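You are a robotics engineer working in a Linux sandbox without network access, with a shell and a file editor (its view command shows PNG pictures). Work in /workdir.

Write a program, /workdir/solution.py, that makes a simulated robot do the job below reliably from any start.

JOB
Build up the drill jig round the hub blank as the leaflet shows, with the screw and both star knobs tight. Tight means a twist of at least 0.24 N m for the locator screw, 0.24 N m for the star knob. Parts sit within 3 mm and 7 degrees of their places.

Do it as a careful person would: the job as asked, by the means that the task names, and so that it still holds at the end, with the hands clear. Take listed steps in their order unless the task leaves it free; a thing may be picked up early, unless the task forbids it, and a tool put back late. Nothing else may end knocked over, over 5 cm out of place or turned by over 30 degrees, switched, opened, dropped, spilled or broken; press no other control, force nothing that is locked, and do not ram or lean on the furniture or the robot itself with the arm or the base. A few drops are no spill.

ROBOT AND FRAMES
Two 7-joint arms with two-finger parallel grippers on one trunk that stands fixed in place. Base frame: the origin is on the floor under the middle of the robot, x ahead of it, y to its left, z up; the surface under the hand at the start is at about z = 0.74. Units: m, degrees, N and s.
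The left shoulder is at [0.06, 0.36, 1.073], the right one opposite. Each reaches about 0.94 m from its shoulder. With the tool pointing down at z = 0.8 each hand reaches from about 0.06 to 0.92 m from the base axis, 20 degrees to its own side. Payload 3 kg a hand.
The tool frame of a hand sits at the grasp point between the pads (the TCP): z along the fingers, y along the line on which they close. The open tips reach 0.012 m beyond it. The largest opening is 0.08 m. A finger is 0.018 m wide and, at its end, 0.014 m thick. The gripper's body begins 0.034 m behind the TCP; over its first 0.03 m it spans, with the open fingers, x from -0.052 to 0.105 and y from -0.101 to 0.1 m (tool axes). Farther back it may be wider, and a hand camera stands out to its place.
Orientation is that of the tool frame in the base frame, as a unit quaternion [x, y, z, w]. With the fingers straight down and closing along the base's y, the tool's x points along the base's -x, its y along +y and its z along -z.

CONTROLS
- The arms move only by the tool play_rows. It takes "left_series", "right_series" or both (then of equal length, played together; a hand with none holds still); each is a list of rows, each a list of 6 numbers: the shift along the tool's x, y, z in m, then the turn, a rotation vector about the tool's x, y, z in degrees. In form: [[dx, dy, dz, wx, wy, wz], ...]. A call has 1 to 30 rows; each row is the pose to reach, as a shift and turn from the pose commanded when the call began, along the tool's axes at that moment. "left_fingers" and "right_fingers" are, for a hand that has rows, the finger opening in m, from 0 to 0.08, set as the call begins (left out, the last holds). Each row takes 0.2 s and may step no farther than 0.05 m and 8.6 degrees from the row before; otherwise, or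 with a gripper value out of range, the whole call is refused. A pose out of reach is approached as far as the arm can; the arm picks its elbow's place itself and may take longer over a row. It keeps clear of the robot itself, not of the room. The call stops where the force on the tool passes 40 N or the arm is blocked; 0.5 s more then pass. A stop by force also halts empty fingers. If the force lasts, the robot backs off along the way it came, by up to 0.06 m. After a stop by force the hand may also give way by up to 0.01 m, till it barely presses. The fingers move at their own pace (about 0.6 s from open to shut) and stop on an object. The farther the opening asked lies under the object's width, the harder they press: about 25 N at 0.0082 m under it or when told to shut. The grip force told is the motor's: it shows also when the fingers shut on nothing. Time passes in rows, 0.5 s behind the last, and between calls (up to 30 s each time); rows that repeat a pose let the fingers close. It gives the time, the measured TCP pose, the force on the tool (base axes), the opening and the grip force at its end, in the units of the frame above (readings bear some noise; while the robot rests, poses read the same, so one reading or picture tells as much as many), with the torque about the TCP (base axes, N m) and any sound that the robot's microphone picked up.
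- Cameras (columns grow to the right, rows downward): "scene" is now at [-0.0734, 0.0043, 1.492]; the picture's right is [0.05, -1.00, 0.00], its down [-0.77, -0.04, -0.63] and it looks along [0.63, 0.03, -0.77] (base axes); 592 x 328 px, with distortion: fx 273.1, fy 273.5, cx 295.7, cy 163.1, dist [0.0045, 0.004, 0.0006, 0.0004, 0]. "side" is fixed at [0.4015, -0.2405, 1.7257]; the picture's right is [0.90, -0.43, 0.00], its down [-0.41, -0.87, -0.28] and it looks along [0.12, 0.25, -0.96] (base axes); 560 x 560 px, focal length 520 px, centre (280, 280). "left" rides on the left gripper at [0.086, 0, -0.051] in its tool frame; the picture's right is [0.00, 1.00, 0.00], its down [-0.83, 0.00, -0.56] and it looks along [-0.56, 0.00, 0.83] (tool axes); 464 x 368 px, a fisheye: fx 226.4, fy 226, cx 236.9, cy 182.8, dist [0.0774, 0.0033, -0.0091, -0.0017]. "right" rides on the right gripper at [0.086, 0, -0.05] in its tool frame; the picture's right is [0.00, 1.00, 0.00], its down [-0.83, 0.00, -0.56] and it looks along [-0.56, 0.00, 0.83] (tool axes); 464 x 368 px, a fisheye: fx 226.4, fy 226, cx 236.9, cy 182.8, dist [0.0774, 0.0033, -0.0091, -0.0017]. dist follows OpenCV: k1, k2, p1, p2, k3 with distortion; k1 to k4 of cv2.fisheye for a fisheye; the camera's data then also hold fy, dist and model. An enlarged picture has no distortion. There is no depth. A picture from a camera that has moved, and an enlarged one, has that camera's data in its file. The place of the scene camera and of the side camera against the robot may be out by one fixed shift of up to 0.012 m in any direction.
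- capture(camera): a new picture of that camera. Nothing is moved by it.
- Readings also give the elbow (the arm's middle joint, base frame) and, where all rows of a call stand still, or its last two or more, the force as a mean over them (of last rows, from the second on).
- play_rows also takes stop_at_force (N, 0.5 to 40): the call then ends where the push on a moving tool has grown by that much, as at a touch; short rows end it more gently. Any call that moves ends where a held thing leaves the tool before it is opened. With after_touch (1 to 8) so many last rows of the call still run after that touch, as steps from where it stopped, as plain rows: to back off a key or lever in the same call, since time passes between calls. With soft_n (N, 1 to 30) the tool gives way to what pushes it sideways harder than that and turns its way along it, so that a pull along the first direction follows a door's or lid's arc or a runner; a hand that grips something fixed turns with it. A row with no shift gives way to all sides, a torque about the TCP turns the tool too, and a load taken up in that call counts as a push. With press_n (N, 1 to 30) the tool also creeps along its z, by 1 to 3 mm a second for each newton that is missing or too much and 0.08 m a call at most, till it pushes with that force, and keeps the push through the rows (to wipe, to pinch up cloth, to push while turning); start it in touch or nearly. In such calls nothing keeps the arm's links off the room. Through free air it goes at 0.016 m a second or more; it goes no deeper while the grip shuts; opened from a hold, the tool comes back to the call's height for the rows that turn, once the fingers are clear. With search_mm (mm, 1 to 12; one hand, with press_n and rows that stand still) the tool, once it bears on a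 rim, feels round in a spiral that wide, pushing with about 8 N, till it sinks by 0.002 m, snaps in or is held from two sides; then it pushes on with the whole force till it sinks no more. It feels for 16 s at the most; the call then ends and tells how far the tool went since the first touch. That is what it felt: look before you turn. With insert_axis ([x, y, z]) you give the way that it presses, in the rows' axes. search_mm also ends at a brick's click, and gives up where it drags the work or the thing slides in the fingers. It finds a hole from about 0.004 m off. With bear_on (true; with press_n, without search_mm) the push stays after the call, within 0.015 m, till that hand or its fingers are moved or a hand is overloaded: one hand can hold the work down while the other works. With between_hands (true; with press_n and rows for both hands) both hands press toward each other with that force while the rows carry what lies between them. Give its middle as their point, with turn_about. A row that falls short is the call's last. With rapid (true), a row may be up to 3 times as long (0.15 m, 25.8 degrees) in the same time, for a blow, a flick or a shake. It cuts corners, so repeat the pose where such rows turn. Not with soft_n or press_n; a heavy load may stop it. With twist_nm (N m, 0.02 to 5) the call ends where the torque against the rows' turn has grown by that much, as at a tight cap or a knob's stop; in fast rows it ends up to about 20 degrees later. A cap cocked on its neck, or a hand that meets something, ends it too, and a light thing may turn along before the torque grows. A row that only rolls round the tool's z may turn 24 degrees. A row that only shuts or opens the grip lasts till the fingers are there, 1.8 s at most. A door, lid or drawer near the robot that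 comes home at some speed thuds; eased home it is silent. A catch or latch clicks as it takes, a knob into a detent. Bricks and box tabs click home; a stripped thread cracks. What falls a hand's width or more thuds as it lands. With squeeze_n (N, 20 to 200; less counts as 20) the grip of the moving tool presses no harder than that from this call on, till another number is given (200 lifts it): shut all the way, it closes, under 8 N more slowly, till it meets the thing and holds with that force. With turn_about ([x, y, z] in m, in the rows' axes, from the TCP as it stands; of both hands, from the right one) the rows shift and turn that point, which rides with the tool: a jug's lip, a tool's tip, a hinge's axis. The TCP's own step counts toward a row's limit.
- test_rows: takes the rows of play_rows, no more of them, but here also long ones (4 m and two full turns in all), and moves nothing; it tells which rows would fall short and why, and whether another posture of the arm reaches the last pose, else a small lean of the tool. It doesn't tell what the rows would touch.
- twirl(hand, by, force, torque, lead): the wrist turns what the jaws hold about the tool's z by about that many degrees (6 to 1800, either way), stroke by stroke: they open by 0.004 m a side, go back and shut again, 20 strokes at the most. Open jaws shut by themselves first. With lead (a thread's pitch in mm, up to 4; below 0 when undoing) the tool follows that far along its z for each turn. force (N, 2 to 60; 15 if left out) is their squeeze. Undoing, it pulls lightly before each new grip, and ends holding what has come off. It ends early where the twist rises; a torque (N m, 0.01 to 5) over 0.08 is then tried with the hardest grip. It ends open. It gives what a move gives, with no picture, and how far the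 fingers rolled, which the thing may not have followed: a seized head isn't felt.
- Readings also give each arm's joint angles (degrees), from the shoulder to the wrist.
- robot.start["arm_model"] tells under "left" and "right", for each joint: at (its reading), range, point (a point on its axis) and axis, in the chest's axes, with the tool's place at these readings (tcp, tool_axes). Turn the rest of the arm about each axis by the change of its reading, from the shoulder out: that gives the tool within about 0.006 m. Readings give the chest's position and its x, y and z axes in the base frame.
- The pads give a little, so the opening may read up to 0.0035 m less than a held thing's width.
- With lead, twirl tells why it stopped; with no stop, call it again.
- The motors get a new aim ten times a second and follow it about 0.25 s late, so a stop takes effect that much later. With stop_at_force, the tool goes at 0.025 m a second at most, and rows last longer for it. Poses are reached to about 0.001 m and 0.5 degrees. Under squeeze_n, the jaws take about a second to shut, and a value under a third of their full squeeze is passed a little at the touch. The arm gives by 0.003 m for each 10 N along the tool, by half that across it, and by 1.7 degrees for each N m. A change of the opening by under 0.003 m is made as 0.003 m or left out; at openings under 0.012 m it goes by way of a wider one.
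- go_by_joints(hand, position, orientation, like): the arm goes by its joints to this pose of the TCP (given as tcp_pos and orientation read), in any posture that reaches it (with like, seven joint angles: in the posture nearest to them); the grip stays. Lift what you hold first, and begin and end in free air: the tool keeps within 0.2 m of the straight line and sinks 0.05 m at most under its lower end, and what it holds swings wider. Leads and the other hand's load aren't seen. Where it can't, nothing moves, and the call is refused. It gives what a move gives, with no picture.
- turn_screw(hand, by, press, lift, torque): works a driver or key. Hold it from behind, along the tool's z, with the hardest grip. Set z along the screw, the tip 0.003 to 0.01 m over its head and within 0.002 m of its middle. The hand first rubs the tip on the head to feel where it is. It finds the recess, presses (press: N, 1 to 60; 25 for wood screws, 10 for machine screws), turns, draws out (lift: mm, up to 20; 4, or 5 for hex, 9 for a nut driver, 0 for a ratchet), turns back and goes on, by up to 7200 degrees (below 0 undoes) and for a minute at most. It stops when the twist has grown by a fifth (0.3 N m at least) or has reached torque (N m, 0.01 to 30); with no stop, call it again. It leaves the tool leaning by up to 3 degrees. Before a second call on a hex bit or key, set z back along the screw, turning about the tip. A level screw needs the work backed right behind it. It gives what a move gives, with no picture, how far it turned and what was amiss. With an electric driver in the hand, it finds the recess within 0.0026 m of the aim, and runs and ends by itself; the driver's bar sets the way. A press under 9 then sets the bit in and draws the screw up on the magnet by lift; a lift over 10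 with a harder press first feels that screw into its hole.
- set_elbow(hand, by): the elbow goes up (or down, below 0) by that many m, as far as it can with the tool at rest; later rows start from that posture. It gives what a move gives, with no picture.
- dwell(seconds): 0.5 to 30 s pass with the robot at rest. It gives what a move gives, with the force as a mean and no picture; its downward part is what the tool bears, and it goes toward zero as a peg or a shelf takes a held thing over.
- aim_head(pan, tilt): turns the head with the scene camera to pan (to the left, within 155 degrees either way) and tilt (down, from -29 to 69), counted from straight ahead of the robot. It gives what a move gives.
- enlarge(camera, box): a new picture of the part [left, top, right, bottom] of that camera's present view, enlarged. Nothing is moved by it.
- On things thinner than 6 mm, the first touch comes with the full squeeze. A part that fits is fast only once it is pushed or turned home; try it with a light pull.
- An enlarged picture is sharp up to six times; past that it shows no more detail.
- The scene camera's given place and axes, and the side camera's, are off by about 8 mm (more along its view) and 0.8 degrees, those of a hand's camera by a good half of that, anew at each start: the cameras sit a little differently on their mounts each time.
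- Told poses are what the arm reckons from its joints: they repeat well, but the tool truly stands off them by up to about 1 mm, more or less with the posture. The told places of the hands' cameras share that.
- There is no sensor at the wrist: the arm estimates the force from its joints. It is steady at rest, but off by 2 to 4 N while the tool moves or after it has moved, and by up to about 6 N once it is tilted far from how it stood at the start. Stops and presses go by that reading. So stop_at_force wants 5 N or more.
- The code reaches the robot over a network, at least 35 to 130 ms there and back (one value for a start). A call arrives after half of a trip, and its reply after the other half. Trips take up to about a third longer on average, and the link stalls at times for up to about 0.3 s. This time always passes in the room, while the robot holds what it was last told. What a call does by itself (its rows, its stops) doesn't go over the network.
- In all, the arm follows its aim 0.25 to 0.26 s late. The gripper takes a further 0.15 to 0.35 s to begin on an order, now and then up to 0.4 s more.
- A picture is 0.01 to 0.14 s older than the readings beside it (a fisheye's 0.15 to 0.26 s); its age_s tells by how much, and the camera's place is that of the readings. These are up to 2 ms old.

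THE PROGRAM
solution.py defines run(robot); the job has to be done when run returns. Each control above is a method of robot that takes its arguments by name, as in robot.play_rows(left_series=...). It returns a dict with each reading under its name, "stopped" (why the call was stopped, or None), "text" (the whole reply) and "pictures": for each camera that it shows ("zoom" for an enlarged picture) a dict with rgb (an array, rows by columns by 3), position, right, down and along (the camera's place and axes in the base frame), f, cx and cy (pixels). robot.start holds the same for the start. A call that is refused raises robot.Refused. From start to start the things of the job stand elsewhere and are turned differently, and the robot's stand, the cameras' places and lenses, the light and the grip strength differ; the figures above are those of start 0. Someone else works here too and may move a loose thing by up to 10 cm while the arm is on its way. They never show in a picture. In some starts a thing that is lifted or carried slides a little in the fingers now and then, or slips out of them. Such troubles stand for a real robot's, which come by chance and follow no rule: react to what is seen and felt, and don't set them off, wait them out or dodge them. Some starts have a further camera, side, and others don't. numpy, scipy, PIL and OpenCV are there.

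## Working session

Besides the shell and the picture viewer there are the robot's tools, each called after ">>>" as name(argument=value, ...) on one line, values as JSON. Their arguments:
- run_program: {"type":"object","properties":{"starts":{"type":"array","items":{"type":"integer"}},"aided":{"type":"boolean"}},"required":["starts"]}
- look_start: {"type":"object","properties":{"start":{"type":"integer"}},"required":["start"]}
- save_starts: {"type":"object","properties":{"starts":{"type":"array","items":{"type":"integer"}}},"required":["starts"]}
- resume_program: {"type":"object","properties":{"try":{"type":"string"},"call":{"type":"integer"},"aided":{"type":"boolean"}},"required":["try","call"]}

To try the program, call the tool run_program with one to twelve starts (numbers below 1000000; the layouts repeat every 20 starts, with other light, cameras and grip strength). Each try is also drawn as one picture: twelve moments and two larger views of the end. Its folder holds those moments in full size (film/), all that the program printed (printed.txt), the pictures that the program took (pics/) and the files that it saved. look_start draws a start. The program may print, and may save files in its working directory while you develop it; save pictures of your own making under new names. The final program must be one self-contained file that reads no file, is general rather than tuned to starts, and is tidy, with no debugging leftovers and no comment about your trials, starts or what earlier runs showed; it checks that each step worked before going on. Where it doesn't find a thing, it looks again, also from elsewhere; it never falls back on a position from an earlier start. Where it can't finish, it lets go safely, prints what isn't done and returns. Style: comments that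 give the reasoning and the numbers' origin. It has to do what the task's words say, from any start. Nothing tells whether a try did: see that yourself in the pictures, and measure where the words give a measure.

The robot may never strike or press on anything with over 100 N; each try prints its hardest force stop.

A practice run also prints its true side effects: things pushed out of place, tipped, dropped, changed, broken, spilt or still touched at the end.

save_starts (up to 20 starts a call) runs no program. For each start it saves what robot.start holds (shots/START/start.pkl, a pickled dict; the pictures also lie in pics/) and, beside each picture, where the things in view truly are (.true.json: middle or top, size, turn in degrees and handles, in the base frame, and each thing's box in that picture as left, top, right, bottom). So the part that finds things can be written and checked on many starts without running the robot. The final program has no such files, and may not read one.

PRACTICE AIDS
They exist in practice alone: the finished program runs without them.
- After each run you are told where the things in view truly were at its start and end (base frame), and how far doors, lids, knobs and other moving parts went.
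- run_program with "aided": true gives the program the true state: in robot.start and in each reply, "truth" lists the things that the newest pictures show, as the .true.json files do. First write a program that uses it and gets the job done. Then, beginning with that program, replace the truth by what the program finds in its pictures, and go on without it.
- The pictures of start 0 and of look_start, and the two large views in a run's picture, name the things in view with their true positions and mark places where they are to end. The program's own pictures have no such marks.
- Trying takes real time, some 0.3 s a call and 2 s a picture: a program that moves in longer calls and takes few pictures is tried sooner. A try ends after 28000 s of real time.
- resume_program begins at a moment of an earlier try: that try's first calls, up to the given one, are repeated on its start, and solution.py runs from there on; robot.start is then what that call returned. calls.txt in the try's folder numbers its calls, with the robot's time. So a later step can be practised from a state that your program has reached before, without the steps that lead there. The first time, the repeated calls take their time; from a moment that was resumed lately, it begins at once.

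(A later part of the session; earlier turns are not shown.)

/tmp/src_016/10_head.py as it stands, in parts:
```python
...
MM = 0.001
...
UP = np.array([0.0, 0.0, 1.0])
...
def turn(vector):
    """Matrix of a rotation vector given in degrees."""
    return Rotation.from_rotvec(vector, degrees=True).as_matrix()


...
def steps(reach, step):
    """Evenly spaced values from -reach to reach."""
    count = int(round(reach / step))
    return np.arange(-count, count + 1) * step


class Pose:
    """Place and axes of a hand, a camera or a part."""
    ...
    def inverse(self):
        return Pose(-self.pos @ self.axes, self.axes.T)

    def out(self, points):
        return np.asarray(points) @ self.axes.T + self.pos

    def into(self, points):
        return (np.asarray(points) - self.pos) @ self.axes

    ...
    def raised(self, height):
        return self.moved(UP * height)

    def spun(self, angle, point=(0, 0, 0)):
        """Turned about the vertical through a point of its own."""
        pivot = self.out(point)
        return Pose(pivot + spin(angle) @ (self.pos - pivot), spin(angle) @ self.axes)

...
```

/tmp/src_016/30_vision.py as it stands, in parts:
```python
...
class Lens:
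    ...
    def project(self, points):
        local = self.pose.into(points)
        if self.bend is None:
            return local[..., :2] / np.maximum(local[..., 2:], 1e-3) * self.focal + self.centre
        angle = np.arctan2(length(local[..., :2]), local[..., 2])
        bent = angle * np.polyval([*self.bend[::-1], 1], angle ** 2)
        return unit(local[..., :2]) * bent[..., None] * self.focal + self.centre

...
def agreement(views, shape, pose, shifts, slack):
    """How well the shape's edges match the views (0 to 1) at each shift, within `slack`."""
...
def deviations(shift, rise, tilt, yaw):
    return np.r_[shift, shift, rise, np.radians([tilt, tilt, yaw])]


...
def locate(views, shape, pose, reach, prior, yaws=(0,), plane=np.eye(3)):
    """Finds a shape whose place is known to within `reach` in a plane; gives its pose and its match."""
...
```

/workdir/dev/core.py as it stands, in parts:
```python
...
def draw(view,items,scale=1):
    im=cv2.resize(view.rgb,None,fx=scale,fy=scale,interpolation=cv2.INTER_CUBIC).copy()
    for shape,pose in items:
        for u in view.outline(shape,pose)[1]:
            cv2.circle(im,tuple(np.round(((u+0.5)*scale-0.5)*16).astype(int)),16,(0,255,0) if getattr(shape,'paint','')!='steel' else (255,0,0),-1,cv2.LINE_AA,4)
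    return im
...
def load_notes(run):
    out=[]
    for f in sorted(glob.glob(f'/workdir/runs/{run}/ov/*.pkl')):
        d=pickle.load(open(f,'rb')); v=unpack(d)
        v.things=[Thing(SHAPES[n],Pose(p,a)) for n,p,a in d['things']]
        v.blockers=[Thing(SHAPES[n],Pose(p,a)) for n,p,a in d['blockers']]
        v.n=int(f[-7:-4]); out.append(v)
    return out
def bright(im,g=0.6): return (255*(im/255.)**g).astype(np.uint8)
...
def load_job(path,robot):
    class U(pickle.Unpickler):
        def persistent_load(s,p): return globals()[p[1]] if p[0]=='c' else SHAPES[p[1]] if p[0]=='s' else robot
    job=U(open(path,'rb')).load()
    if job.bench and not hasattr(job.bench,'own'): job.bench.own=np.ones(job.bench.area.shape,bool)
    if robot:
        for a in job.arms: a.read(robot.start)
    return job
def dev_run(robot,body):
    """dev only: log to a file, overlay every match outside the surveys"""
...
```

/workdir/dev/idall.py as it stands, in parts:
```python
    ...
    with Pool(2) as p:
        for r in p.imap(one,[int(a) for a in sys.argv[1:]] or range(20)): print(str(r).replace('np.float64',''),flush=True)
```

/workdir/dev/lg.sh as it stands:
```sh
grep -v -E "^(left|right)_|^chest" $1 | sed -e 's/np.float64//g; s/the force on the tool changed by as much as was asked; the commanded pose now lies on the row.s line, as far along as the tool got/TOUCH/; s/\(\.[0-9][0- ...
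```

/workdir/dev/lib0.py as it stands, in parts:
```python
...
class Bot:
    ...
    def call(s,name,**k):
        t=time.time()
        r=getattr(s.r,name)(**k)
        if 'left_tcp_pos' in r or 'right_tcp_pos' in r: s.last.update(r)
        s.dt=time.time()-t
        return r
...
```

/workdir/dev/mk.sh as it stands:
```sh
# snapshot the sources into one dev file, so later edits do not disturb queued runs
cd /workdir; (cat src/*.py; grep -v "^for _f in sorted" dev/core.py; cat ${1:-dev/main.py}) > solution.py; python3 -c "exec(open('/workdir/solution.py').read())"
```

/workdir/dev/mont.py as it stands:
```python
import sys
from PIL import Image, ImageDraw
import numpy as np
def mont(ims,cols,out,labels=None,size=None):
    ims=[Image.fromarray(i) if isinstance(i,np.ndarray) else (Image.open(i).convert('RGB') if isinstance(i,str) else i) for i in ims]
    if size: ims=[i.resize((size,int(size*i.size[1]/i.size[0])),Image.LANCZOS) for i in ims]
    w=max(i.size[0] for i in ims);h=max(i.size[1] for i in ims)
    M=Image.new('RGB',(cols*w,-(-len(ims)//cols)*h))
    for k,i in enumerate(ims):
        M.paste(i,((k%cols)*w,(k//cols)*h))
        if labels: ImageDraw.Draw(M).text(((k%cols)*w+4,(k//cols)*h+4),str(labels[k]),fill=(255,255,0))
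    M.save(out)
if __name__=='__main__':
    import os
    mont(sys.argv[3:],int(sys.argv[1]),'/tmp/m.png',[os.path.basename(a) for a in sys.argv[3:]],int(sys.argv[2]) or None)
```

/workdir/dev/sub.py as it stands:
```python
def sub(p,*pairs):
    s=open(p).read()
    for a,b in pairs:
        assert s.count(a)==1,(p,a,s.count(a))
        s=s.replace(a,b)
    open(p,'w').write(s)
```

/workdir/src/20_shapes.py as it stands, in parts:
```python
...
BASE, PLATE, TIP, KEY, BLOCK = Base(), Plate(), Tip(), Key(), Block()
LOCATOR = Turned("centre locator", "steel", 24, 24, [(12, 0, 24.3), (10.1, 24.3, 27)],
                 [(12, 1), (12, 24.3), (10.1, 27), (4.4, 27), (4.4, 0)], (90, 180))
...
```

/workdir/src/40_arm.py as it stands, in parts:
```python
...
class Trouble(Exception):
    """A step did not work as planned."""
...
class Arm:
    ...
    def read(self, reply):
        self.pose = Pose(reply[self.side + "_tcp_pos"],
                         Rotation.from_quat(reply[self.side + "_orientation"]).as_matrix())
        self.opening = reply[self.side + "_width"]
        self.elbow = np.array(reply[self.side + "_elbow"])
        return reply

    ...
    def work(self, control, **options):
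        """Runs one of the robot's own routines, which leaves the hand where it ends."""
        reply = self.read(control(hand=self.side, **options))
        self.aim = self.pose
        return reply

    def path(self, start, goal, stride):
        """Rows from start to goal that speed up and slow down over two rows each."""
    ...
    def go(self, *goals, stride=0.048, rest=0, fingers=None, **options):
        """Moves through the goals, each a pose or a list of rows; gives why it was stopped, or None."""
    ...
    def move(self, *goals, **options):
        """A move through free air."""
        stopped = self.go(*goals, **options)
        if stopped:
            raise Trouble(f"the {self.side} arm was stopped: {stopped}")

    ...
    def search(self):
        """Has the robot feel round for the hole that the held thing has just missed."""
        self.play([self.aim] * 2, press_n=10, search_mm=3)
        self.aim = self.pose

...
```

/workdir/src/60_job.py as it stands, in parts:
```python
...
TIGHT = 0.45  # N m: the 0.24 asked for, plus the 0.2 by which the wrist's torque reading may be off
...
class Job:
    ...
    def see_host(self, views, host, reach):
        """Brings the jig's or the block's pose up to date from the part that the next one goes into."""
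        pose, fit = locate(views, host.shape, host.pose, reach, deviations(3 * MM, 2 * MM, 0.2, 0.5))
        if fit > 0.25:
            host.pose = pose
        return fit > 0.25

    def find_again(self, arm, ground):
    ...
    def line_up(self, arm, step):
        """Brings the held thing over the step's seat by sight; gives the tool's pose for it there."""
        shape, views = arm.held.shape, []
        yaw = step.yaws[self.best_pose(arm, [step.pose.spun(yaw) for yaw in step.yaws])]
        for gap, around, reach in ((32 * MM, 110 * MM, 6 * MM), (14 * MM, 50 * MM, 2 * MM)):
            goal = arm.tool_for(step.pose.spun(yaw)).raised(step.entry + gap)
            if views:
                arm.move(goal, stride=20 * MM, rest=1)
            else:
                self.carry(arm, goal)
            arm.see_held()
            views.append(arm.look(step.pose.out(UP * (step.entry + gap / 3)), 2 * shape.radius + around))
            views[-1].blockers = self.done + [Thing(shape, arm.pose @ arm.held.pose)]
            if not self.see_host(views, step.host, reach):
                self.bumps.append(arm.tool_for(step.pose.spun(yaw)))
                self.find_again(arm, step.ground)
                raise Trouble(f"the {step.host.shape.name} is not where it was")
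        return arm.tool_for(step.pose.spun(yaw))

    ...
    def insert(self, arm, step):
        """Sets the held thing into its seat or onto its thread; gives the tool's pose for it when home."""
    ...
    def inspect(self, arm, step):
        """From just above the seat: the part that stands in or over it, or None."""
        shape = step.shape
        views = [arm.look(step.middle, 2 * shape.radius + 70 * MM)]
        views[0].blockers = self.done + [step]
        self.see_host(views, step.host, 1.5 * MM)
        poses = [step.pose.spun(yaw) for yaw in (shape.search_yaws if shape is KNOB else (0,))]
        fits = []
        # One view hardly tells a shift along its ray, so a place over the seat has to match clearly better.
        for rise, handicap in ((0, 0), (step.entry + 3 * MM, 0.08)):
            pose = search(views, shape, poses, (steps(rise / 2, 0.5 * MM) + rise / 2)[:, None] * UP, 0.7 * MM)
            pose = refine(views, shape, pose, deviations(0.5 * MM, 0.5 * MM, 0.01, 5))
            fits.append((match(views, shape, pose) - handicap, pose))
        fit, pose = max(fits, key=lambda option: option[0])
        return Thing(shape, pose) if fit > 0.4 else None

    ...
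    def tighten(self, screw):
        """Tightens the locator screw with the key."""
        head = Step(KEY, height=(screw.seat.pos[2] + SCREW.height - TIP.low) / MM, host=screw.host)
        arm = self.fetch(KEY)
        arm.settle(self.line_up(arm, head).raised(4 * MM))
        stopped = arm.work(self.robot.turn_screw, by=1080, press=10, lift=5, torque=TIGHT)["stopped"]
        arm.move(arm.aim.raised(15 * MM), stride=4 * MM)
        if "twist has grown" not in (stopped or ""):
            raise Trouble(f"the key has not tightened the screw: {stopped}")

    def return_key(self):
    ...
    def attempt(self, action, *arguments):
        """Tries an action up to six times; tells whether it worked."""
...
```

```bash
cd /workdir && sh dev/lg.sh runs/017_start412/log.txt 200 | sed -n '/== fit rest/,$p' | grep -E "see_host|inspect|Setback|search from"; ls runs/017_start412/ov | grep -E "see_host|inspect"
```

```text
   [29] see_host fit 0.26 [([0.6872, -0.0383, 0.7394], (-0.2))]
   [33] see_host fit 0.30 [([0.6867, -0.0387, 0.7401], (-0.7))]
   search from [ 0.7235 -0.0388  0.7829]
   [34] see_host fit 0.54 [([0.6859, -0.0392, 0.7398], (-0.7))]
   [35] inspect fit 0.13 [([0.7222, -0.0397, 0.7511], (-0.7))]
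   [36] inspect fit 0.14 [([0.7219, -0.0398, 0.7518], (-0.7))]
Setback: the rest button is not seen in its seat.
   [37] see_host fit 0.45 [([0.6848, -0.0398, 0.7403], (-0.7))]
   [38] inspect fit 0.23 [([0.7207, -0.0411, 0.7514], (-0.7))]
   [39] inspect fit 0.27 [([0.7206, -0.0409, 0.7624], (-0.7))]
   [49] see_host fit 0.36 [([0.689, -0.0399, 0.7408], (-0.9))]
   [53] see_host fit 0.32 [([0.689, -0.0401, 0.7406], (-1.1))]
   search from [ 0.7243 -0.0405  0.7828]
   search from [ 0.7234 -0.044   0.7827]
Setback: the rest button does not go into its place.
   [57] see_host fit 0.37 [([0.6851, -0.0372, 0.7408], (-1.0))]
   [61] see_host fit 0.31 [([0.6851, -0.0374, 0.7411], (-1.2))]
   search from [ 0.724  -0.0377  0.7963]
   [62] see_host fit 0.50 [([0.6855, -0.039, 0.7411], (-1.3))]
   [63] inspect fit 0.23 [([0.7212, -0.0402, 0.7522], (-1.3))]
   [64] inspect fit 0.23 [([0.7212, -0.0402, 0.7522], (-1.3))]
Setback: the rest button is not seen in its seat.
   [65] see_host fit 0.54 [([0.6848, -0.0399, 0.7406], (-1.3))]
   [66] inspect fit 0.57 [([0.7201, -0.042, 0.7512], (-1.3))]
   [67] inspect fit 0.57 [([0.7201, -0.042, 0.7512], (-1.3))]
   [68] see_host fit 0.60 [([0.6848, -0.04, 0.7406], (-1.3))]
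   [69] inspect fit 0.55 [([0.72, -0.042, 0.7514], (-1.3))]
   [70] inspect fit 0.55 [([0.72, -0.042, 0.7514], (-1.3))]
007_see_host.jpg
011_see_host.jpg
015_see_host.jpg
019_see_host.jpg
029_see_host.jpg
033_see_host.jpg
034_see_host.jpg
035_inspect.jpg
036_inspect.jpg
037_see_host.jpg
038_inspect.jpg
039_inspect.jpg
049_see_host.jpg
053_see_host.jpg
057_see_host.jpg
061_see_host.jpg
062_see_host.jpg
063_inspect.jpg
064_inspect.jpg
065_see_host.jpg
066_inspect.jpg
067_inspect.jpg
068_see_host.jpg
069_inspect.jpg
070_inspect.jpg
```

```bash
cd /workdir/runs/017_start412/ov && python3 /workdir/dev/mont.py 3 500 007_* 011_* 015_* 019_* 029_* 033_* 2>/dev/null || (cd /workdir/runs/017_start412/ov; python3 /workdir/dev/mont.py 3 500 007_see_host.jpg 011_see_host.jpg 015_see_host.jpg 019_see_host.jpg 029_see_host.jpg 033_see_host.jpg)
```

```text
(no output)
```

View /tmp/m.png

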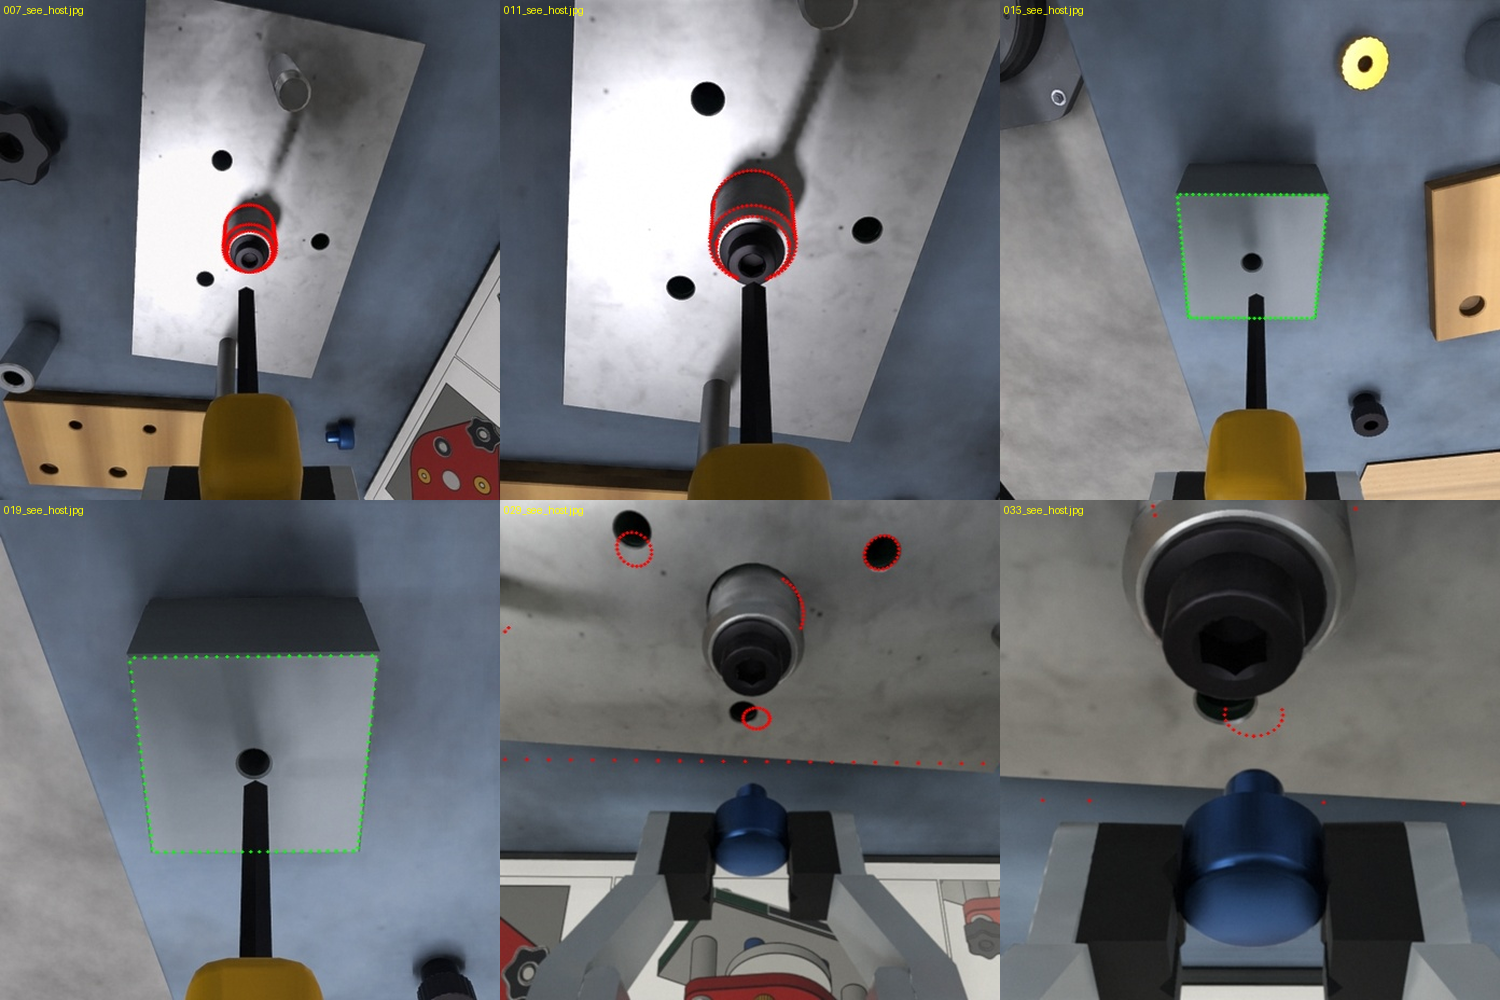

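```bash
cd /workdir && cat > /tmp/t.py <<'E'
import re,glob,collections,numpy as np
S=collections.defaultdict(list)
for f in sorted(glob.glob('runs/01[026]_*/log.txt')):
    task=None;k=0
    for l in open(f):
        if l.startswith('=='): task=re.sub(r' call.*','',l[3:]).strip(); k=0
        m=re.search(r'\] (see_host|inspect|look_closely|close_in) fit ([-0-9.]+)',l)
        if m and m[1]=='see_host':
            S[task,min(k,2)].append(float(m[2])); k+=1
for k,v in sorted(S.items()): print(k,len(v),np.sort(v)[:8],np.median(v))
E
python3 /tmp/t.py
```

```text
('fit bush plate', 0) 1 [0.64] 0.64
('fit bush plate', 1) 1 [0.73] 0.73
('fit bush plate', 2) 1 [0.65] 0.65
('fit centre locator', 0) 8 [0.81 0.83 0.85 0.86 0.86 0.86 0.87 0.9 ] 0.86
('fit centre locator', 1) 8 [0.75 0.75 0.8  0.81 0.82 0.83 0.83 0.84] 0.815
('fit centre locator', 2) 8 [0.85 0.85 0.85 0.86 0.86 0.86 0.87 0.89] 0.86
('fit hub blank', 0) 1 [0.78] 0.78
('fit hub blank', 1) 1 [0.72] 0.72
('fit hub blank', 2) 1 [0.7] 0.7
('fit locator screw', 0) 8 [0.73 0.75 0.81 0.81 0.82 0.83 0.83 0.84] 0.815
('fit locator screw', 1) 8 [0.65 0.68 0.69 0.71 0.75 0.75 0.77 0.77] 0.73
('fit locator screw', 2) 8 [0.63 0.66 0.67 0.67 0.67 0.69 0.74 0.76] 0.67
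('fit rest button', 0) 3 [0.71 0.79 0.9 ] 0.79
('fit rest button', 1) 3 [0.73 0.79 0.87] 0.79
('fit rest button', 2) 3 [0.75 0.83 0.84] 0.83
('fit spacer sleeve', 0) 2 [0.76 0.85] 0.8049999999999999
('fit spacer sleeve', 1) 2 [0.74 0.79] 0.765
('fit spacer sleeve', 2) 2 [0.54 0.63] 0.585
('fit star knob', 0) 1 [0.88] 0.88
('fit star knob', 1) 1 [0.85] 0.85
('fit star knob', 2) 1 [0.84] 0.84
('leave', 0) 3 [0.73 0.75 0.78] 0.75
('leave', 1) 3 [0.6  0.63 0.65] 0.63
('return_key', 0) 1 [0.75] 0.75
('return_key', 1) 1 [0.63] 0.63
('tighten locator screw', 0) 8 [0.66 0.68 0.73 0.74 0.75 0.76 0.76 0.78] 0.745
('tighten locator screw', 1) 8 [0.69 0.69 0.7  0.71 0.72 0.73 0.74 0.74] 0.715
('tighten locator screw', 2) 70 [0.65 0.65 0.66 0.66 0.66 0.66 0.66 0.67] 0.73
```

```bash
cd /workdir && cat > /tmp/e.py <<'E'
import sys; sys.path.insert(0,'/workdir/dev')
from sub import sub
sub('src/60_job.py',
('''        pose, fit = locate(views, host.shape, host.pose, reach, deviations(3 * MM, 2 * MM, 0.2, 0.5))
        if fit > 0.25:
            host.pose = pose
        return fit > 0.25
''','''        # Tightening can turn the base on the bench; the round locator shows nothing of that.
        yaws = (0,) if host.shape is LOCATOR else steps(1.5 * reach / MM, 1.5)
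        pose, fit = locate(views, host.shape, host.pose, reach, deviations(3 * MM, 2 * MM, 0.2, 1), yaws)
        if fit > 0.45:
            host.pose = pose
        return fit > 0.45
'''),
('((32 * MM, 110 * MM, 6 * MM), (14 * MM, 50 * MM, 2 * MM))','((32 * MM, 150 * MM, 6 * MM), (14 * MM, 50 * MM, 2 * MM))'),
('''        self.see_host(views, step.host, 1.5 * MM)
''','''        self.see_host(views, step.host, 3 * MM)
'''),
('''        stopped = arm.work(self.robot.turn_screw, by=1080, press=10, lift=5, torque=TIGHT)["stopped"]
        arm.move(arm.aim.raised(15 * MM), stride=4 * MM)
        if "twist has grown" not in (stopped or ""):
            raise Trouble(f"the key has not tightened the screw: {stopped}")
''','''        report = arm.work(self.robot.turn_screw, by=1080, press=10, lift=5, torque=TIGHT)["stopped"]
        slack = arm.aim
        # The proof is a slow further turn, which has to meet clearly more than the twist asked for.
        stopped = arm.go([slack.spun(-angle) for angle in range(1, 16)], twist_nm=0.33)
        arm.move(slack, rest=1)  # drawn out under twist, the key would drag the jig along
        arm.move(slack.raised(15 * MM), stride=3 * MM)
        if "twist" not in (stopped or ""):
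            self.bumps.append(slack)
            raise Trouble(f"the key has not tightened the screw: {report}")
'''))
E
python3 /tmp/e.py && cat > dev/x4.py <<'E'
def body(robot):
    job=load_job('/workdir/runs/016_start406/state/104.pkl',robot)
    p0=Arm.play
    def play(a,poses,*x,**k):
        r=p0(a,poses,*x,**k)
        if 'twist_nm' in k: print('   twist',r['stopped'],r[a.side+'_wrist_torque'],r[a.side+'_finger_force'],a.pose.yaw-poses[0].yaw)
        return r
    Arm.play=play
    print([t[0] for t in job.tasks])
    for words,name,*a in [(t[0],t[1].__name__,*t[2:]) for t in job.tasks[:3]]:
        job.attempt(getattr(job,name),*a)
        print([(t['name'][:3],t['centre'],t['yaw']) for t in robot.capture(camera='side' if 'side' in robot.start['pictures'] else 'right')['truth'] if t['name'] in('locator screw','jig base')])
def run(robot): dev_run(robot,body)
E
sh dev/mk.sh dev/x4.py
```

```text
(no output)
```

>>> resume_program(try="016_start406", call=104, aided=true)

```text
start 406: the program ran to its end; ended at 914 s after 257 calls; force stops 0; side effects: none; picture: runs/018_start406/film.png
truly, at the start (base frame, m): jig base middle [0.635, 0.06, 0.783], turned -90.0 degrees; centre locator middle [0.447, 0.106, 0.753], turned -80.0 degrees; rest button middle [0.76, -0.081, 0.749], turned 175.0 degrees; rest button middle [0.461, -0.183, 0.749], turned -37.0 degrees; rest button middle [0.794, -0.183, 0.749], turned -168.0 degrees; hub blank middle [0.649, 0.218, 0.754], turned -99.0 degrees; bush plate middle [0.434, 0.304, 0.759], turned 84.0 degrees; spacer sleeve middle [0.488, 0.181, 0.761], turned -77.0 degrees; spacer sleeve middle [0.385, 0.102, 0.761], turned -179.0 degrees; large drill bush middle [0.748, 0.13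, 0.751], turned -139.0 degrees; large drill bush middle [0.589, -0.223, 0.751], turned -152.0 degrees; small drill bush middle [0.69, -0.221, 0.751], turned 15.0 degrees; small drill bush middle [0.472, -0.053, 0.751], turned 72.0 degrees; locator screw middle [0.419, 0.153, 0.761], turned -146.0 degrees; star knob middle [0.512, 0.005, 0.751], turned -29.0 degrees; star knob middle [0.443, 0.008, 0.751], turned 12.0 degrees
truly, at the end (base frame, m): jig base middle [0.635, 0.06, 0.783], turned -90.0 degrees; centre locator middle [0.634, 0.06, 0.77], turned -93.0 degrees; rest button middle [0.76, -0.081, 0.749], turned 175.0 degrees; rest button middle [0.67, 0.059, 0.76], turned 61.0 degrees; rest button middle [0.794, -0.183, 0.749], turned -168.0 degrees; hub blank middle [0.649, 0.218, 0.754], turned -99.0 degrees; bush plate middle [0.434, 0.304, 0.759], turned 84.0 degrees; spacer sleeve middle [0.488, 0.181, 0.761], turned -77.0 degrees; spacer sleeve middle [0.395, 0.02, 0.761], turned -178.0 degrees; large drill bush middle [0.748, 0.13, 0.751], turned -139.0 degrees; large drill bush middle [0.589, -0.223, 0.751], turned -152.0 degrees; small drill bush middle [0.69, -0.221, 0.751], turned 15.0 degrees; small drill bush middle [0.472, -0.053, 0.751], turned 72.0 degrees; locator screw middle [0.635, 0.06, 0.77], turned 167.0 degrees; star knob middle [0.512, 0.005, 0.751], turned -29.0 degrees; star knob middle [0.443, 0.008, 0.751], turned 12.0 degrees
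Setback: the key has not tightened the screw: the bit has found no recess.
Setback: the key has not tightened the screw: the twist has grown.
Setback: the key has not tightened the screw: the twist has grown.
Setback: the key has not tightened the screw: it turns freely and follows no thread.
Setback: the hex key is not where it was.
Setback: the hex key could not be taken by its top.
Setback: the hex key could not be taken by its top.
Setback: the hex key could not be taken by its top.
Setback: the hex key could not be taken by its top.
Setback: the hex key could not be taken by its top.
Setback: the hex key could not be taken by its top.
Setback: the hex key could not be taken by its top.
```

```bash
cd /workdir; sh dev/lg.sh runs/018_start406/log.txt 260 | grep -v -E "see_held|close_in|look_cl"
```

```text
['tighten the locator screw', 'put the key back', 'fit the rest button', 'fit the rest button', 'fit the rest button', 'fit the hub blank', 'fit the spacer sleeve', 'fit the spacer sleeve', 'fit the bush plate', 'fit the star knob', 'fit the star knob', 'fit t
== tighten locator screw call 0 t 0 [-14. -42. -12. 159.  -9.  62. -19.] [ 15.  48.  26.  86. -24.  51. -94.]
   pick right hex key at [ 0.4084 -0.0982  0.7919] tilt 0 hand [-0. -0.  0. 74.] cost 0.1
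   seized [  1.4584   0.     100.4644] 179.7 0.0154
   held [  3.082    0.405  100.2382] 178.7 0.0154
   [7] see_host fit 0.68 [([0.6334, 0.0573, 0.7572], (-0.0))]
   held [-6.7575  0.1578 99.7516] 175.6 0.0154
   [11] see_host fit 0.68 [([0.6334, 0.0578, 0.7575], (-0.0))]
   >> turn_screw 421.3 the bit has found no recess | turned: 0.0 / stopped: the bit has found no recess
   twist None [0.19, 0.0, 0.05] 37.8 -13.7413
Setback: the key has not tightened the screw: the bit has found no recess.
   held [-15.3796   0.9717  98.8355] 170.6 0.0154
   [15] see_host fit 0.66 [([0.6336, 0.0569, 0.7582], (-0.0))]
   held [ 4.3158  0.7586 99.7767] 178.0 0.0154
   [19] see_host fit 0.63 [([0.6335, 0.0576, 0.7573], (-0.0))]
   >> turn_screw 460.9 the twist has grown | turned: 19.0 / stopped: the twist has grown
   >> play_rows 463.0 stopped in row 6 (right hand): the torque grew by the amount asked; the commanded pose is now the measured one | right joints allow a turn about the tool's z of: [120.0, -260.0] / stopped in row 6 (right hand): the torque grew by the amou
   twist stopped in row 6 (right hand): the torque grew by the amount asked; the commanded pose is now the measured one [-0.32, -0.01, 0.22] 38.5 -3.6463
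Setback: the key has not tightened the screw: the twist has grown.
   held [ 5.7659  0.4107 99.4378] 177.0 0.0154
   [23] see_host fit 0.71 [([0.6334, 0.0575, 0.757], (-0.0))]
   held [ 5.0992  0.6121 99.2974] 177.3 0.0154
   [27] see_host fit 0.71 [([0.6335, 0.0581, 0.7568], (-0.0))]
   >> turn_screw 488.5 the twist has grown | turned: 0.0 / stopped: the twist has grown
   >> play_rows 490.5 stopped in row 7 (right hand): the torque grew by the amount asked; the commanded pose is now the measured one | right joints allow a turn about the tool's z of: [170.0, -200.0] / stopped in row 7 (right hand): the torque grew by the amou
   twist stopped in row 7 (right hand): the torque grew by the amount asked; the commanded pose is now the measured one [0.11, -0.32, 0.15] 37.8 -3.6750
Setback: the key has not tightened the screw: the twist has grown.
   held [ 5.7594  1.5484 99.1443] 176.9 0.0154
   [31] see_host fit 0.74 [([0.6339, 0.0579, 0.7569], (-0.0))]
   held [13.9787  0.9433 98.3038] 172.2 0.0154
   [35] see_host fit 0.70 [([0.6337, 0.0586, 0.7567], (-0.0))]
   >> turn_screw 534.9 it turns freely and follows no thread | turned: 393.0 / stopped: it turns freely and follows no thread
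   twist None [0.26, -0.13, 0.13] 38.4 -13.4453
Setback: the key has not tightened the screw: it turns freely and follows no thread.
   set down hex key
   held [ 7.4098  0.4006 98.9756] 176.0 0.0154
   set down at [ 0.6447 -0.2903  0.7397]
   pick right hex key at [ 0.6447 -0.2903  0.7959] tilt 0 hand [ 0.  0.  0. 60.] cost 0.1
Setback: the hex key is not where it was.
   identified 14 of 14 [('bush plat', 0.434, 0.303, 0.758, 0), ('hub blank', 0.648, 0.218, 0.754, 0), ('hex key', 0.631, -0.257, 0.745, 87), ('small dri', 0.471, -0.054, 0.75, 0), ('rest butt', 0.458, -0.185, 0.748, 0), ('spacer sl', 0.394, 0.02, 0.76, 0), ('l
   pick right hex key at [ 0.6311 -0.2566  0.7455] tilt 87 hand [ 0. -0.  0. 31.] cost 10.3
   pick right hex key at [ 0.5537 -0.3078  0.7455] tilt 87 hand [-11.  17.   0.  32.] cost 33.5
   pick right hex key at [ 0.6324 -0.2575  0.7455] tilt 87 hand [ 0. -0.  0. 33.] cost 7.1
   pick right hex key at [ 0.5536 -0.3075  0.7455] tilt 87 hand [-11.  17.   0.  32.] cost 34.0
   pick right hex key at [ 0.6326 -0.2573  0.7455] tilt 87 hand [ 0. -0.  0. 33.] cost 7.2
   pick right hex key at [ 0.5539 -0.3077  0.7455] tilt 87 hand [-11.  17.   0.  32.] cost 33.3
   pick right hex key at [ 0.6329 -0.2576  0.7455] tilt 87 hand [ 0. -0.  0. 33.] cost 7.8
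   pick right hex key at [ 0.5525 -0.3057  0.7455] tilt 87 hand [-5.  8.  0. 33.] cost 33.0
Setback: the hex key could not be taken by its top.
[('jig', [0.635, 0.06, 0.783], -90.0), ('loc', [0.635, 0.06, 0.77], 167.0)]
== return_key call 122 t 660.5 [-11. -42. -14. 158. -10.  63. -17.] [ 20.   9. -10. 118.  -3.  62. -22.]
   pick right hex key at [ 0.6327 -0.2572  0.7455] tilt 87 hand [ 0. -0.  0. 33.] cost 8.0
   pick right hex key at [ 0.5539 -0.3078  0.7455] tilt 87 hand [-11.  17.   0.  33.] cost 33.3
   pick right hex key at [ 0.6327 -0.2575  0.7455] tilt 87 hand [ 0. -0.  0. 33.] cost 7.3
   pick right hex key at [ 0.5523 -0.3058  0.7455] tilt 87 hand [-5.  8.  0. 33.] cost 33.1
   pick right hex key at [ 0.6325 -0.2572  0.7455] tilt 87 hand [ 0. -0.  0. 33.] cost 7.6
   pick right hex key at [ 0.5536 -0.3074  0.7455] tilt 87 hand [-5.  8.  0. 32.] cost 33.0
   pick right hex key at [ 0.6321 -0.2563  0.7455] tilt 87 hand [ 0. -0.  0. 32.] cost 8.2
   pick right hex key at [ 0.5524 -0.3058  0.7455] tilt 87 hand [-5.  8.  0. 33.] cost 33.0
Setback: the hex key could not be taken by its top.
   pick right hex key at [ 0.6326 -0.2575  0.7455] tilt 87 hand [ 0. -0.  0. 33.] cost 7.5
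   pick right hex key at [ 0.5524 -0.3058  0.7455] tilt 87 hand [-5.  8.  0. 33.] cost 33.0
   pick right hex key at [ 0.6325 -0.2576  0.7455] tilt 87 hand [ 0. -0.  0. 33.] cost 7.4
   pick right hex key at [ 0.5535 -0.3074  0.7455] tilt 87 hand [-5.  8.  0. 32.] cost 33.2
   pick right hex key at [ 0.6321 -0.2564  0.7455] tilt 87 hand [ 0. -0.  0. 32.] cost 8.3
   pick right hex key at [ 0.5523 -0.3054  0.7455] tilt 87 hand [-0.  0.  0. 33.] cost 32.5
   pick right hex key at [ 0.6325 -0.257   0.7455] tilt 87 hand [ 0. -0.  0. 33.] cost 7.0
   pick right hex key at [ 0.5537 -0.3076  0.7455] tilt 87 hand [-11.  17.   0.  32.] cost 33.8
Setback: the hex key could not be taken by its top.
   pick right hex key at [ 0.6328 -0.2577  0.7455] tilt 87 hand [ 0. -0.  0. 33.] cost 7.5
   pick right hex key at [ 0.5524 -0.3056  0.7455] tilt 87 hand [-0.  0.  0. 33.] cost 33.1
   pick right hex key at [ 0.6325 -0.257   0.7455] tilt 87 hand [ 0. -0.  0. 33.] cost 7.1
   pick right hex key at [ 0.5524 -0.3056  0.7455] tilt 87 hand [-0.  0.  0. 33.] cost 33.1
   pick right hex key at [ 0.6324 -0.257   0.7455] tilt 87 hand [ 0. -0.  0. 33.] cost 6.8
   pick right hex key at [ 0.5536 -0.3077  0.7455] tilt 87 hand [-11.  17.   0.  32.] cost 33.8
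   pick right hex key at [ 0.6324 -0.2574  0.7455] tilt 87 hand [ 0. -0.  0. 33.] cost 7.0
   pick right hex key at [ 0.5536 -0.3072  0.7455] tilt 87 hand [-5.  8.  0. 32.] cost 33.3
Setback: the hex key could not be taken by its top.
   pick right hex key at [ 0.6317 -0.2565  0.7455] tilt 87 hand [ 0. -0.  0. 32.] cost 8.3
   pick right hex key at [ 0.5521 -0.3055  0.7455] tilt 87 hand [-0.  0.  0. 33.] cost 32.8
   pick right hex key at [ 0.6324 -0.257   0.7454] tilt 87 hand [ 0. -0.  0. 33.] cost 7.0
   pick right hex key at [ 0.5535 -0.3075  0.7455] tilt 87 hand [-11.  17.   0.  32.] cost 34.0
   pick right hex key at [ 0.6326 -0.2563  0.7454] tilt 87 hand [ 0. -0.  0. 32.] cost 8.3
   pick right hex key at [ 0.5524 -0.3056  0.7454] tilt 87 hand [-0.  0.  0. 33.] cost 33.0
   pick right hex key at [ 0.632  -0.2563  0.7454] tilt 87 hand [ 0. -0.  0. 32.] cost 8.3
   pick right hex key at [ 0.5537 -0.3072  0.7454] tilt 87 hand [-11.  17.   0.  32.] cost 34.3
Setback: the hex key could not be taken by its top.
   pick right hex key at [ 0.6327 -0.2576  0.7454] tilt 87 hand [ 0. -0.  0. 33.] cost 7.9
   pick right hex key at [ 0.5537 -0.3076  0.7454] tilt 87 hand [-11.  17.   0.  32.] cost 33.7
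   pick right hex key at [ 0.632  -0.2574  0.7454] tilt 87 hand [ 0. -0.  0. 33.] cost 9.4
   pick right hex key at [ 0.5524 -0.3058  0.7455] tilt 87 hand [-5.  8.  0. 33.] cost 33.0
   pick right hex key at [ 0.6325 -0.2574  0.7454] tilt 87 hand [ 0. -0.  0. 33.] cost 7.6
   pick right hex key at [ 0.5538 -0.3076  0.7454] tilt 87 hand [-11.  17.   0.  32.] cost 33.6
   pick right hex key at [ 0.6323 -0.2574  0.7454] tilt 87 hand [ 0. -0.  0. 33.] cost 7.0
   pick right hex key at [ 0.5536 -0.3074  0.7454] tilt 87 hand [-11.  17.   0.  32.] cost 34.1
Setback: the hex key could not be taken by its top.
   pick right hex key at [ 0.6323 -0.2574  0.7454] tilt 87 hand [ 0. -0.  0. 33.] cost 7.5
   pick right hex key at [ 0.5536 -0.3075  0.7455] tilt 87 hand [-11.  17.   0.  32.] cost 33.9
   pick right hex key at [ 0.6323 -0.2574  0.7455] tilt 87 hand [ 0. -0.  0. 33.] cost 7.1
   pick right hex key at [ 0.5535 -0.3077  0.7455] tilt 87 hand [-11.  17.   0.  33.] cost 33.8
   pick right hex key at [ 0.6325 -0.257   0.7455] tilt 87 hand [ 0. -0.  0. 33.] cost 7.2
   pick right hex key at [ 0.5537 -0.3075  0.7455] tilt 87 hand [-11.  17.   0.  32.] cost 33.9
   pick right hex key at [ 0.6323 -0.2573  0.7455] tilt 87 hand [ 0. -0.  0. 33.] cost 7.2
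   pick right hex key at [ 0.5536 -0.3076  0.7455] tilt 87 hand [-11.  17.   0.  32.] cost 33.8
Setback: the hex key could not be taken by its top.
[('jig', [0.635, 0.06, 0.783], -90.0), ('loc', [0.635, 0.06, 0.77], 167.0)]
== fit rest button call 231 t 878.4 [-11. -42. -14. 158. -10.  63. -17.] [ 26.  22. -15. 100.  -2.  78. -21.]
   pick left rest button at [ 0.4582 -0.1846  0.7485] tilt 0 hand [  -0.   -0.    0. -100.] cost 0.0
   >> set_elbow 882.7 None | right hand out of reach, approached as far as the arm can: row 1
   seized [ 0.394   0.     23.0901] 179.8 0.0165
   held [ 1.1145 -0.6898 23.8952] 179.8 0.0165
   [162] see_host fit 0.79 [([0.6341, 0.0594, 0.7396], (-0.0))]
   held [ 1.2433 -0.7809 24.0489] 179.8 0.0165
   [166] see_host fit 0.78 [([0.6341, 0.0594, 0.7396], (-0.0))]
   down [ 0.1237 -0.4832  0.1496] [ 0.2 -0.9 -0.1]
   [167] see_host fit 0.86 [([0.6349, 0.0595, 0.7393], (-0.1))]
   [168] inspect fit 0.70 [([0.6708, 0.0588, 0.7506], (-0.1))]
   [169] inspect fit 0.70 [([0.6708, 0.0588, 0.7506], (-0.1))]
   seat [-0.0269 -0.5704  0.2183]
[('jig', [0.635, 0.06, 0.783], -90.0), ('loc', [0.635, 0.06, 0.77], 167.0)]
real 957.6923 {'play_rows': [152, 505.7147], 'enlarge': [97, 133.0677], 'turn_screw': [4, 257.9167], 'capture': [3, 4.8525], 'set_elbow': [1, 0.8935]}
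```

```bash
cd /workdir && cat > /tmp/t.py <<'E'
exec(open('/workdir/dev/core.py').read())
N=[v for v in load_notes('018_start406') if v.tag=='see_held' and v.things[0].shape is KEY]
for k,v in enumerate(N[::3][:8]):
    pose=v.things[0].pose
    im=draw(v,[],2); c=(v.project(pose.out(UP*TIP.low))*2).astype(int)
    pitches=steps(14,0.25)
    poses=[v.tool@Pose(np.zeros(3),turn([0,p,0]))@v.tool.inverse()@pose for p in pitches]
    side=steps(1.5*MM,0.5*MM)[:,None]*v.tool.axes[:,1]
    sc=np.array([agreement([v],TIP,q,side,0.4*MM) for q in poses]).max(1)
    x=np.array([v.tool.into(q.out(UP*TIP.low))[0]/MM for q in poses])
    pk=[i for i in range(1,len(sc)-1) if sc[i]>=sc[max(i-3,0):i+4].max() and sc[i]>0.45]
    print(v.n,[(round(x[i],1),round(sc[i],2)) for i in pk])
    for i in pk: cv2.circle(im,tuple((v.project(poses[i].out(UP*TIP.low))*2).astype(int)),3,(0,255,0),-1)
    cv2.imwrite(f'/tmp/tip{k:02d}.jpg',bright(im[max(c[1]-130,0):c[1]+130,c[0]-130:c[0]+130,::-1],0.7))
E
rm -f /tmp/tip*.jpg; python3 /tmp/t.py | sed 's/np.float64//g'; python3 dev/mont.py 4 380 /tmp/tip*.jpg
```

```text
4 [((-11.8), (0.45)), ((3.0), (0.76)), ((21.3), (0.47))]
8 [((-18.5), (0.47)), ((-15.3), (0.45)), ((-12.0), (0.46)), ((-6.3), (0.49))]
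12 [((-26.0), (0.48)), ((-23.2), (0.46)), ((-14.4), (0.46)), ((-10.7), (0.45)), ((6.0), (0.45)), ((8.9), (0.47)), ((11.0), (0.51))]
16 [((-30.6), (0.45)), ((-26.3), (0.48)), ((-22.0), (0.5)), ((-18.0), (0.45)), ((4.1), (0.54))]
20 [((-15.3), (0.47)), ((-13.3), (0.46)), ((-10.8), (0.46)), ((-3.5), (0.46)), ((5.5), (0.76))]
24 [((-11.9), (0.48)), ((4.8), (0.56))]
28 [((-15.6), (0.49)), ((5.4), (0.62))]
32 [((-12.8), (0.48)), ((13.2), (0.52))]
```

View /tmp/m.png

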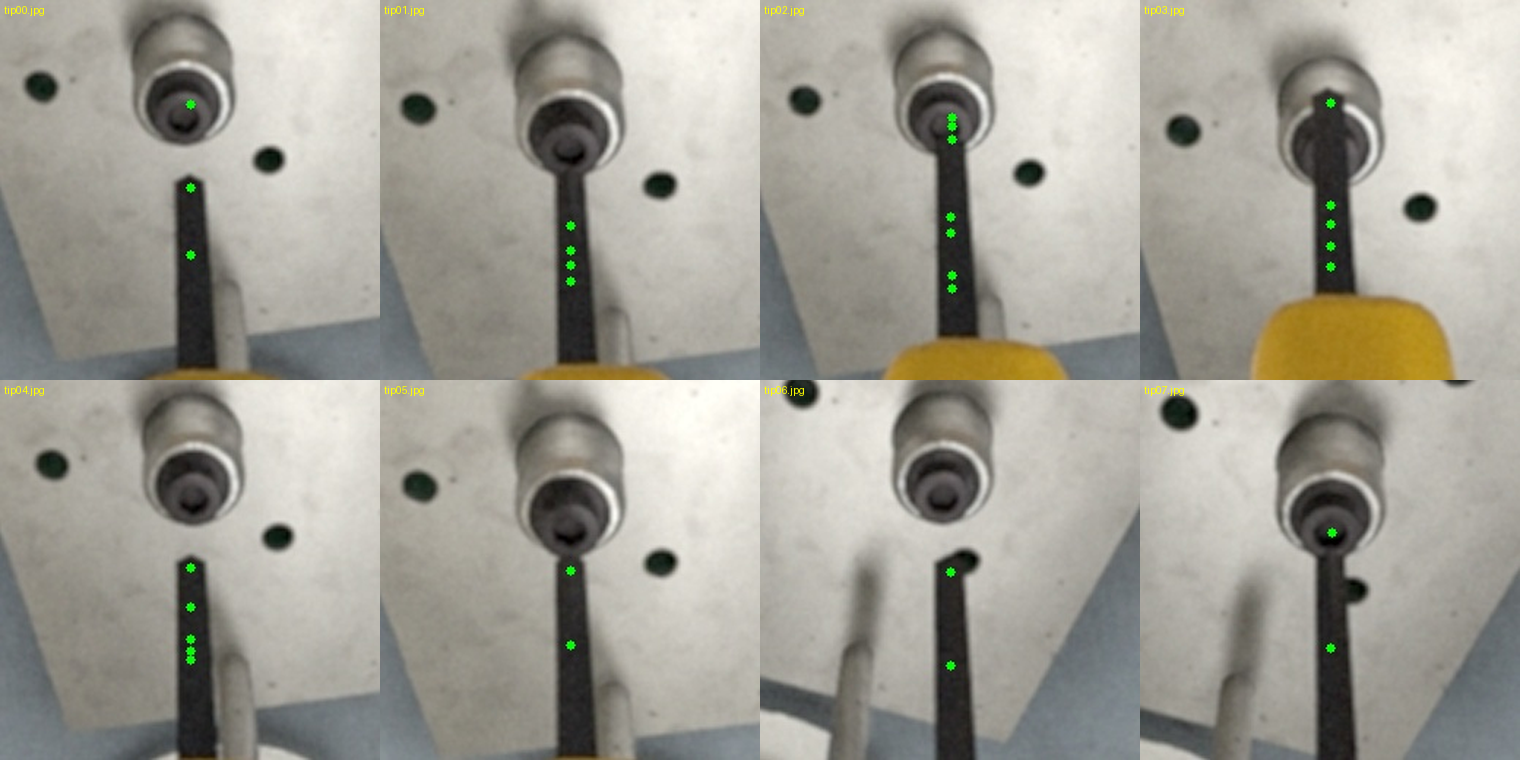

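```bash
cd /workdir && sh dev/lg.sh runs/018_start406/log.txt 160 | grep -E "look_cl" | sed -n 3,12p; cd runs/018_start406/ov; python3 /workdir/dev/mont.py 3 480 $(ls *look_closely.jpg | sed -n 3,8p); ls ../state
```

```text
   [39] look_closely fit 0.11 [([0.635, -0.2816, 0.7397], (31.9))]
   [40] look_closely fit 0.11 [([0.5497, -0.352, 0.7426], (120.9))]
   [41] look_closely fit 0.18 [([0.597, -0.2803, 0.7396], (-59.5))]
   [42] look_closely fit 0.69 [([0.5063, -0.3379, 0.7425], (122.4))]
   [43] look_closely fit 0.22 [([0.5955, -0.2826, 0.7396], (-83.9))]
   [44] look_closely fit 0.70 [([0.6795, -0.2269, 0.7425], (-57.0))]
   [45] look_closely fit 0.15 [([0.6022, -0.2763, 0.7396], (-34.8))]
   [46] look_closely fit 0.68 [([0.5061, -0.3376, 0.7425], (122.3))]
   [47] look_closely fit 0.22 [([0.5952, -0.2813, 0.7396], (-30.0))]
   [48] look_closely fit 0.69 [([0.6796, -0.2267, 0.7425], (-57.0))]
000.pkl
122.pkl
231.pkl
```

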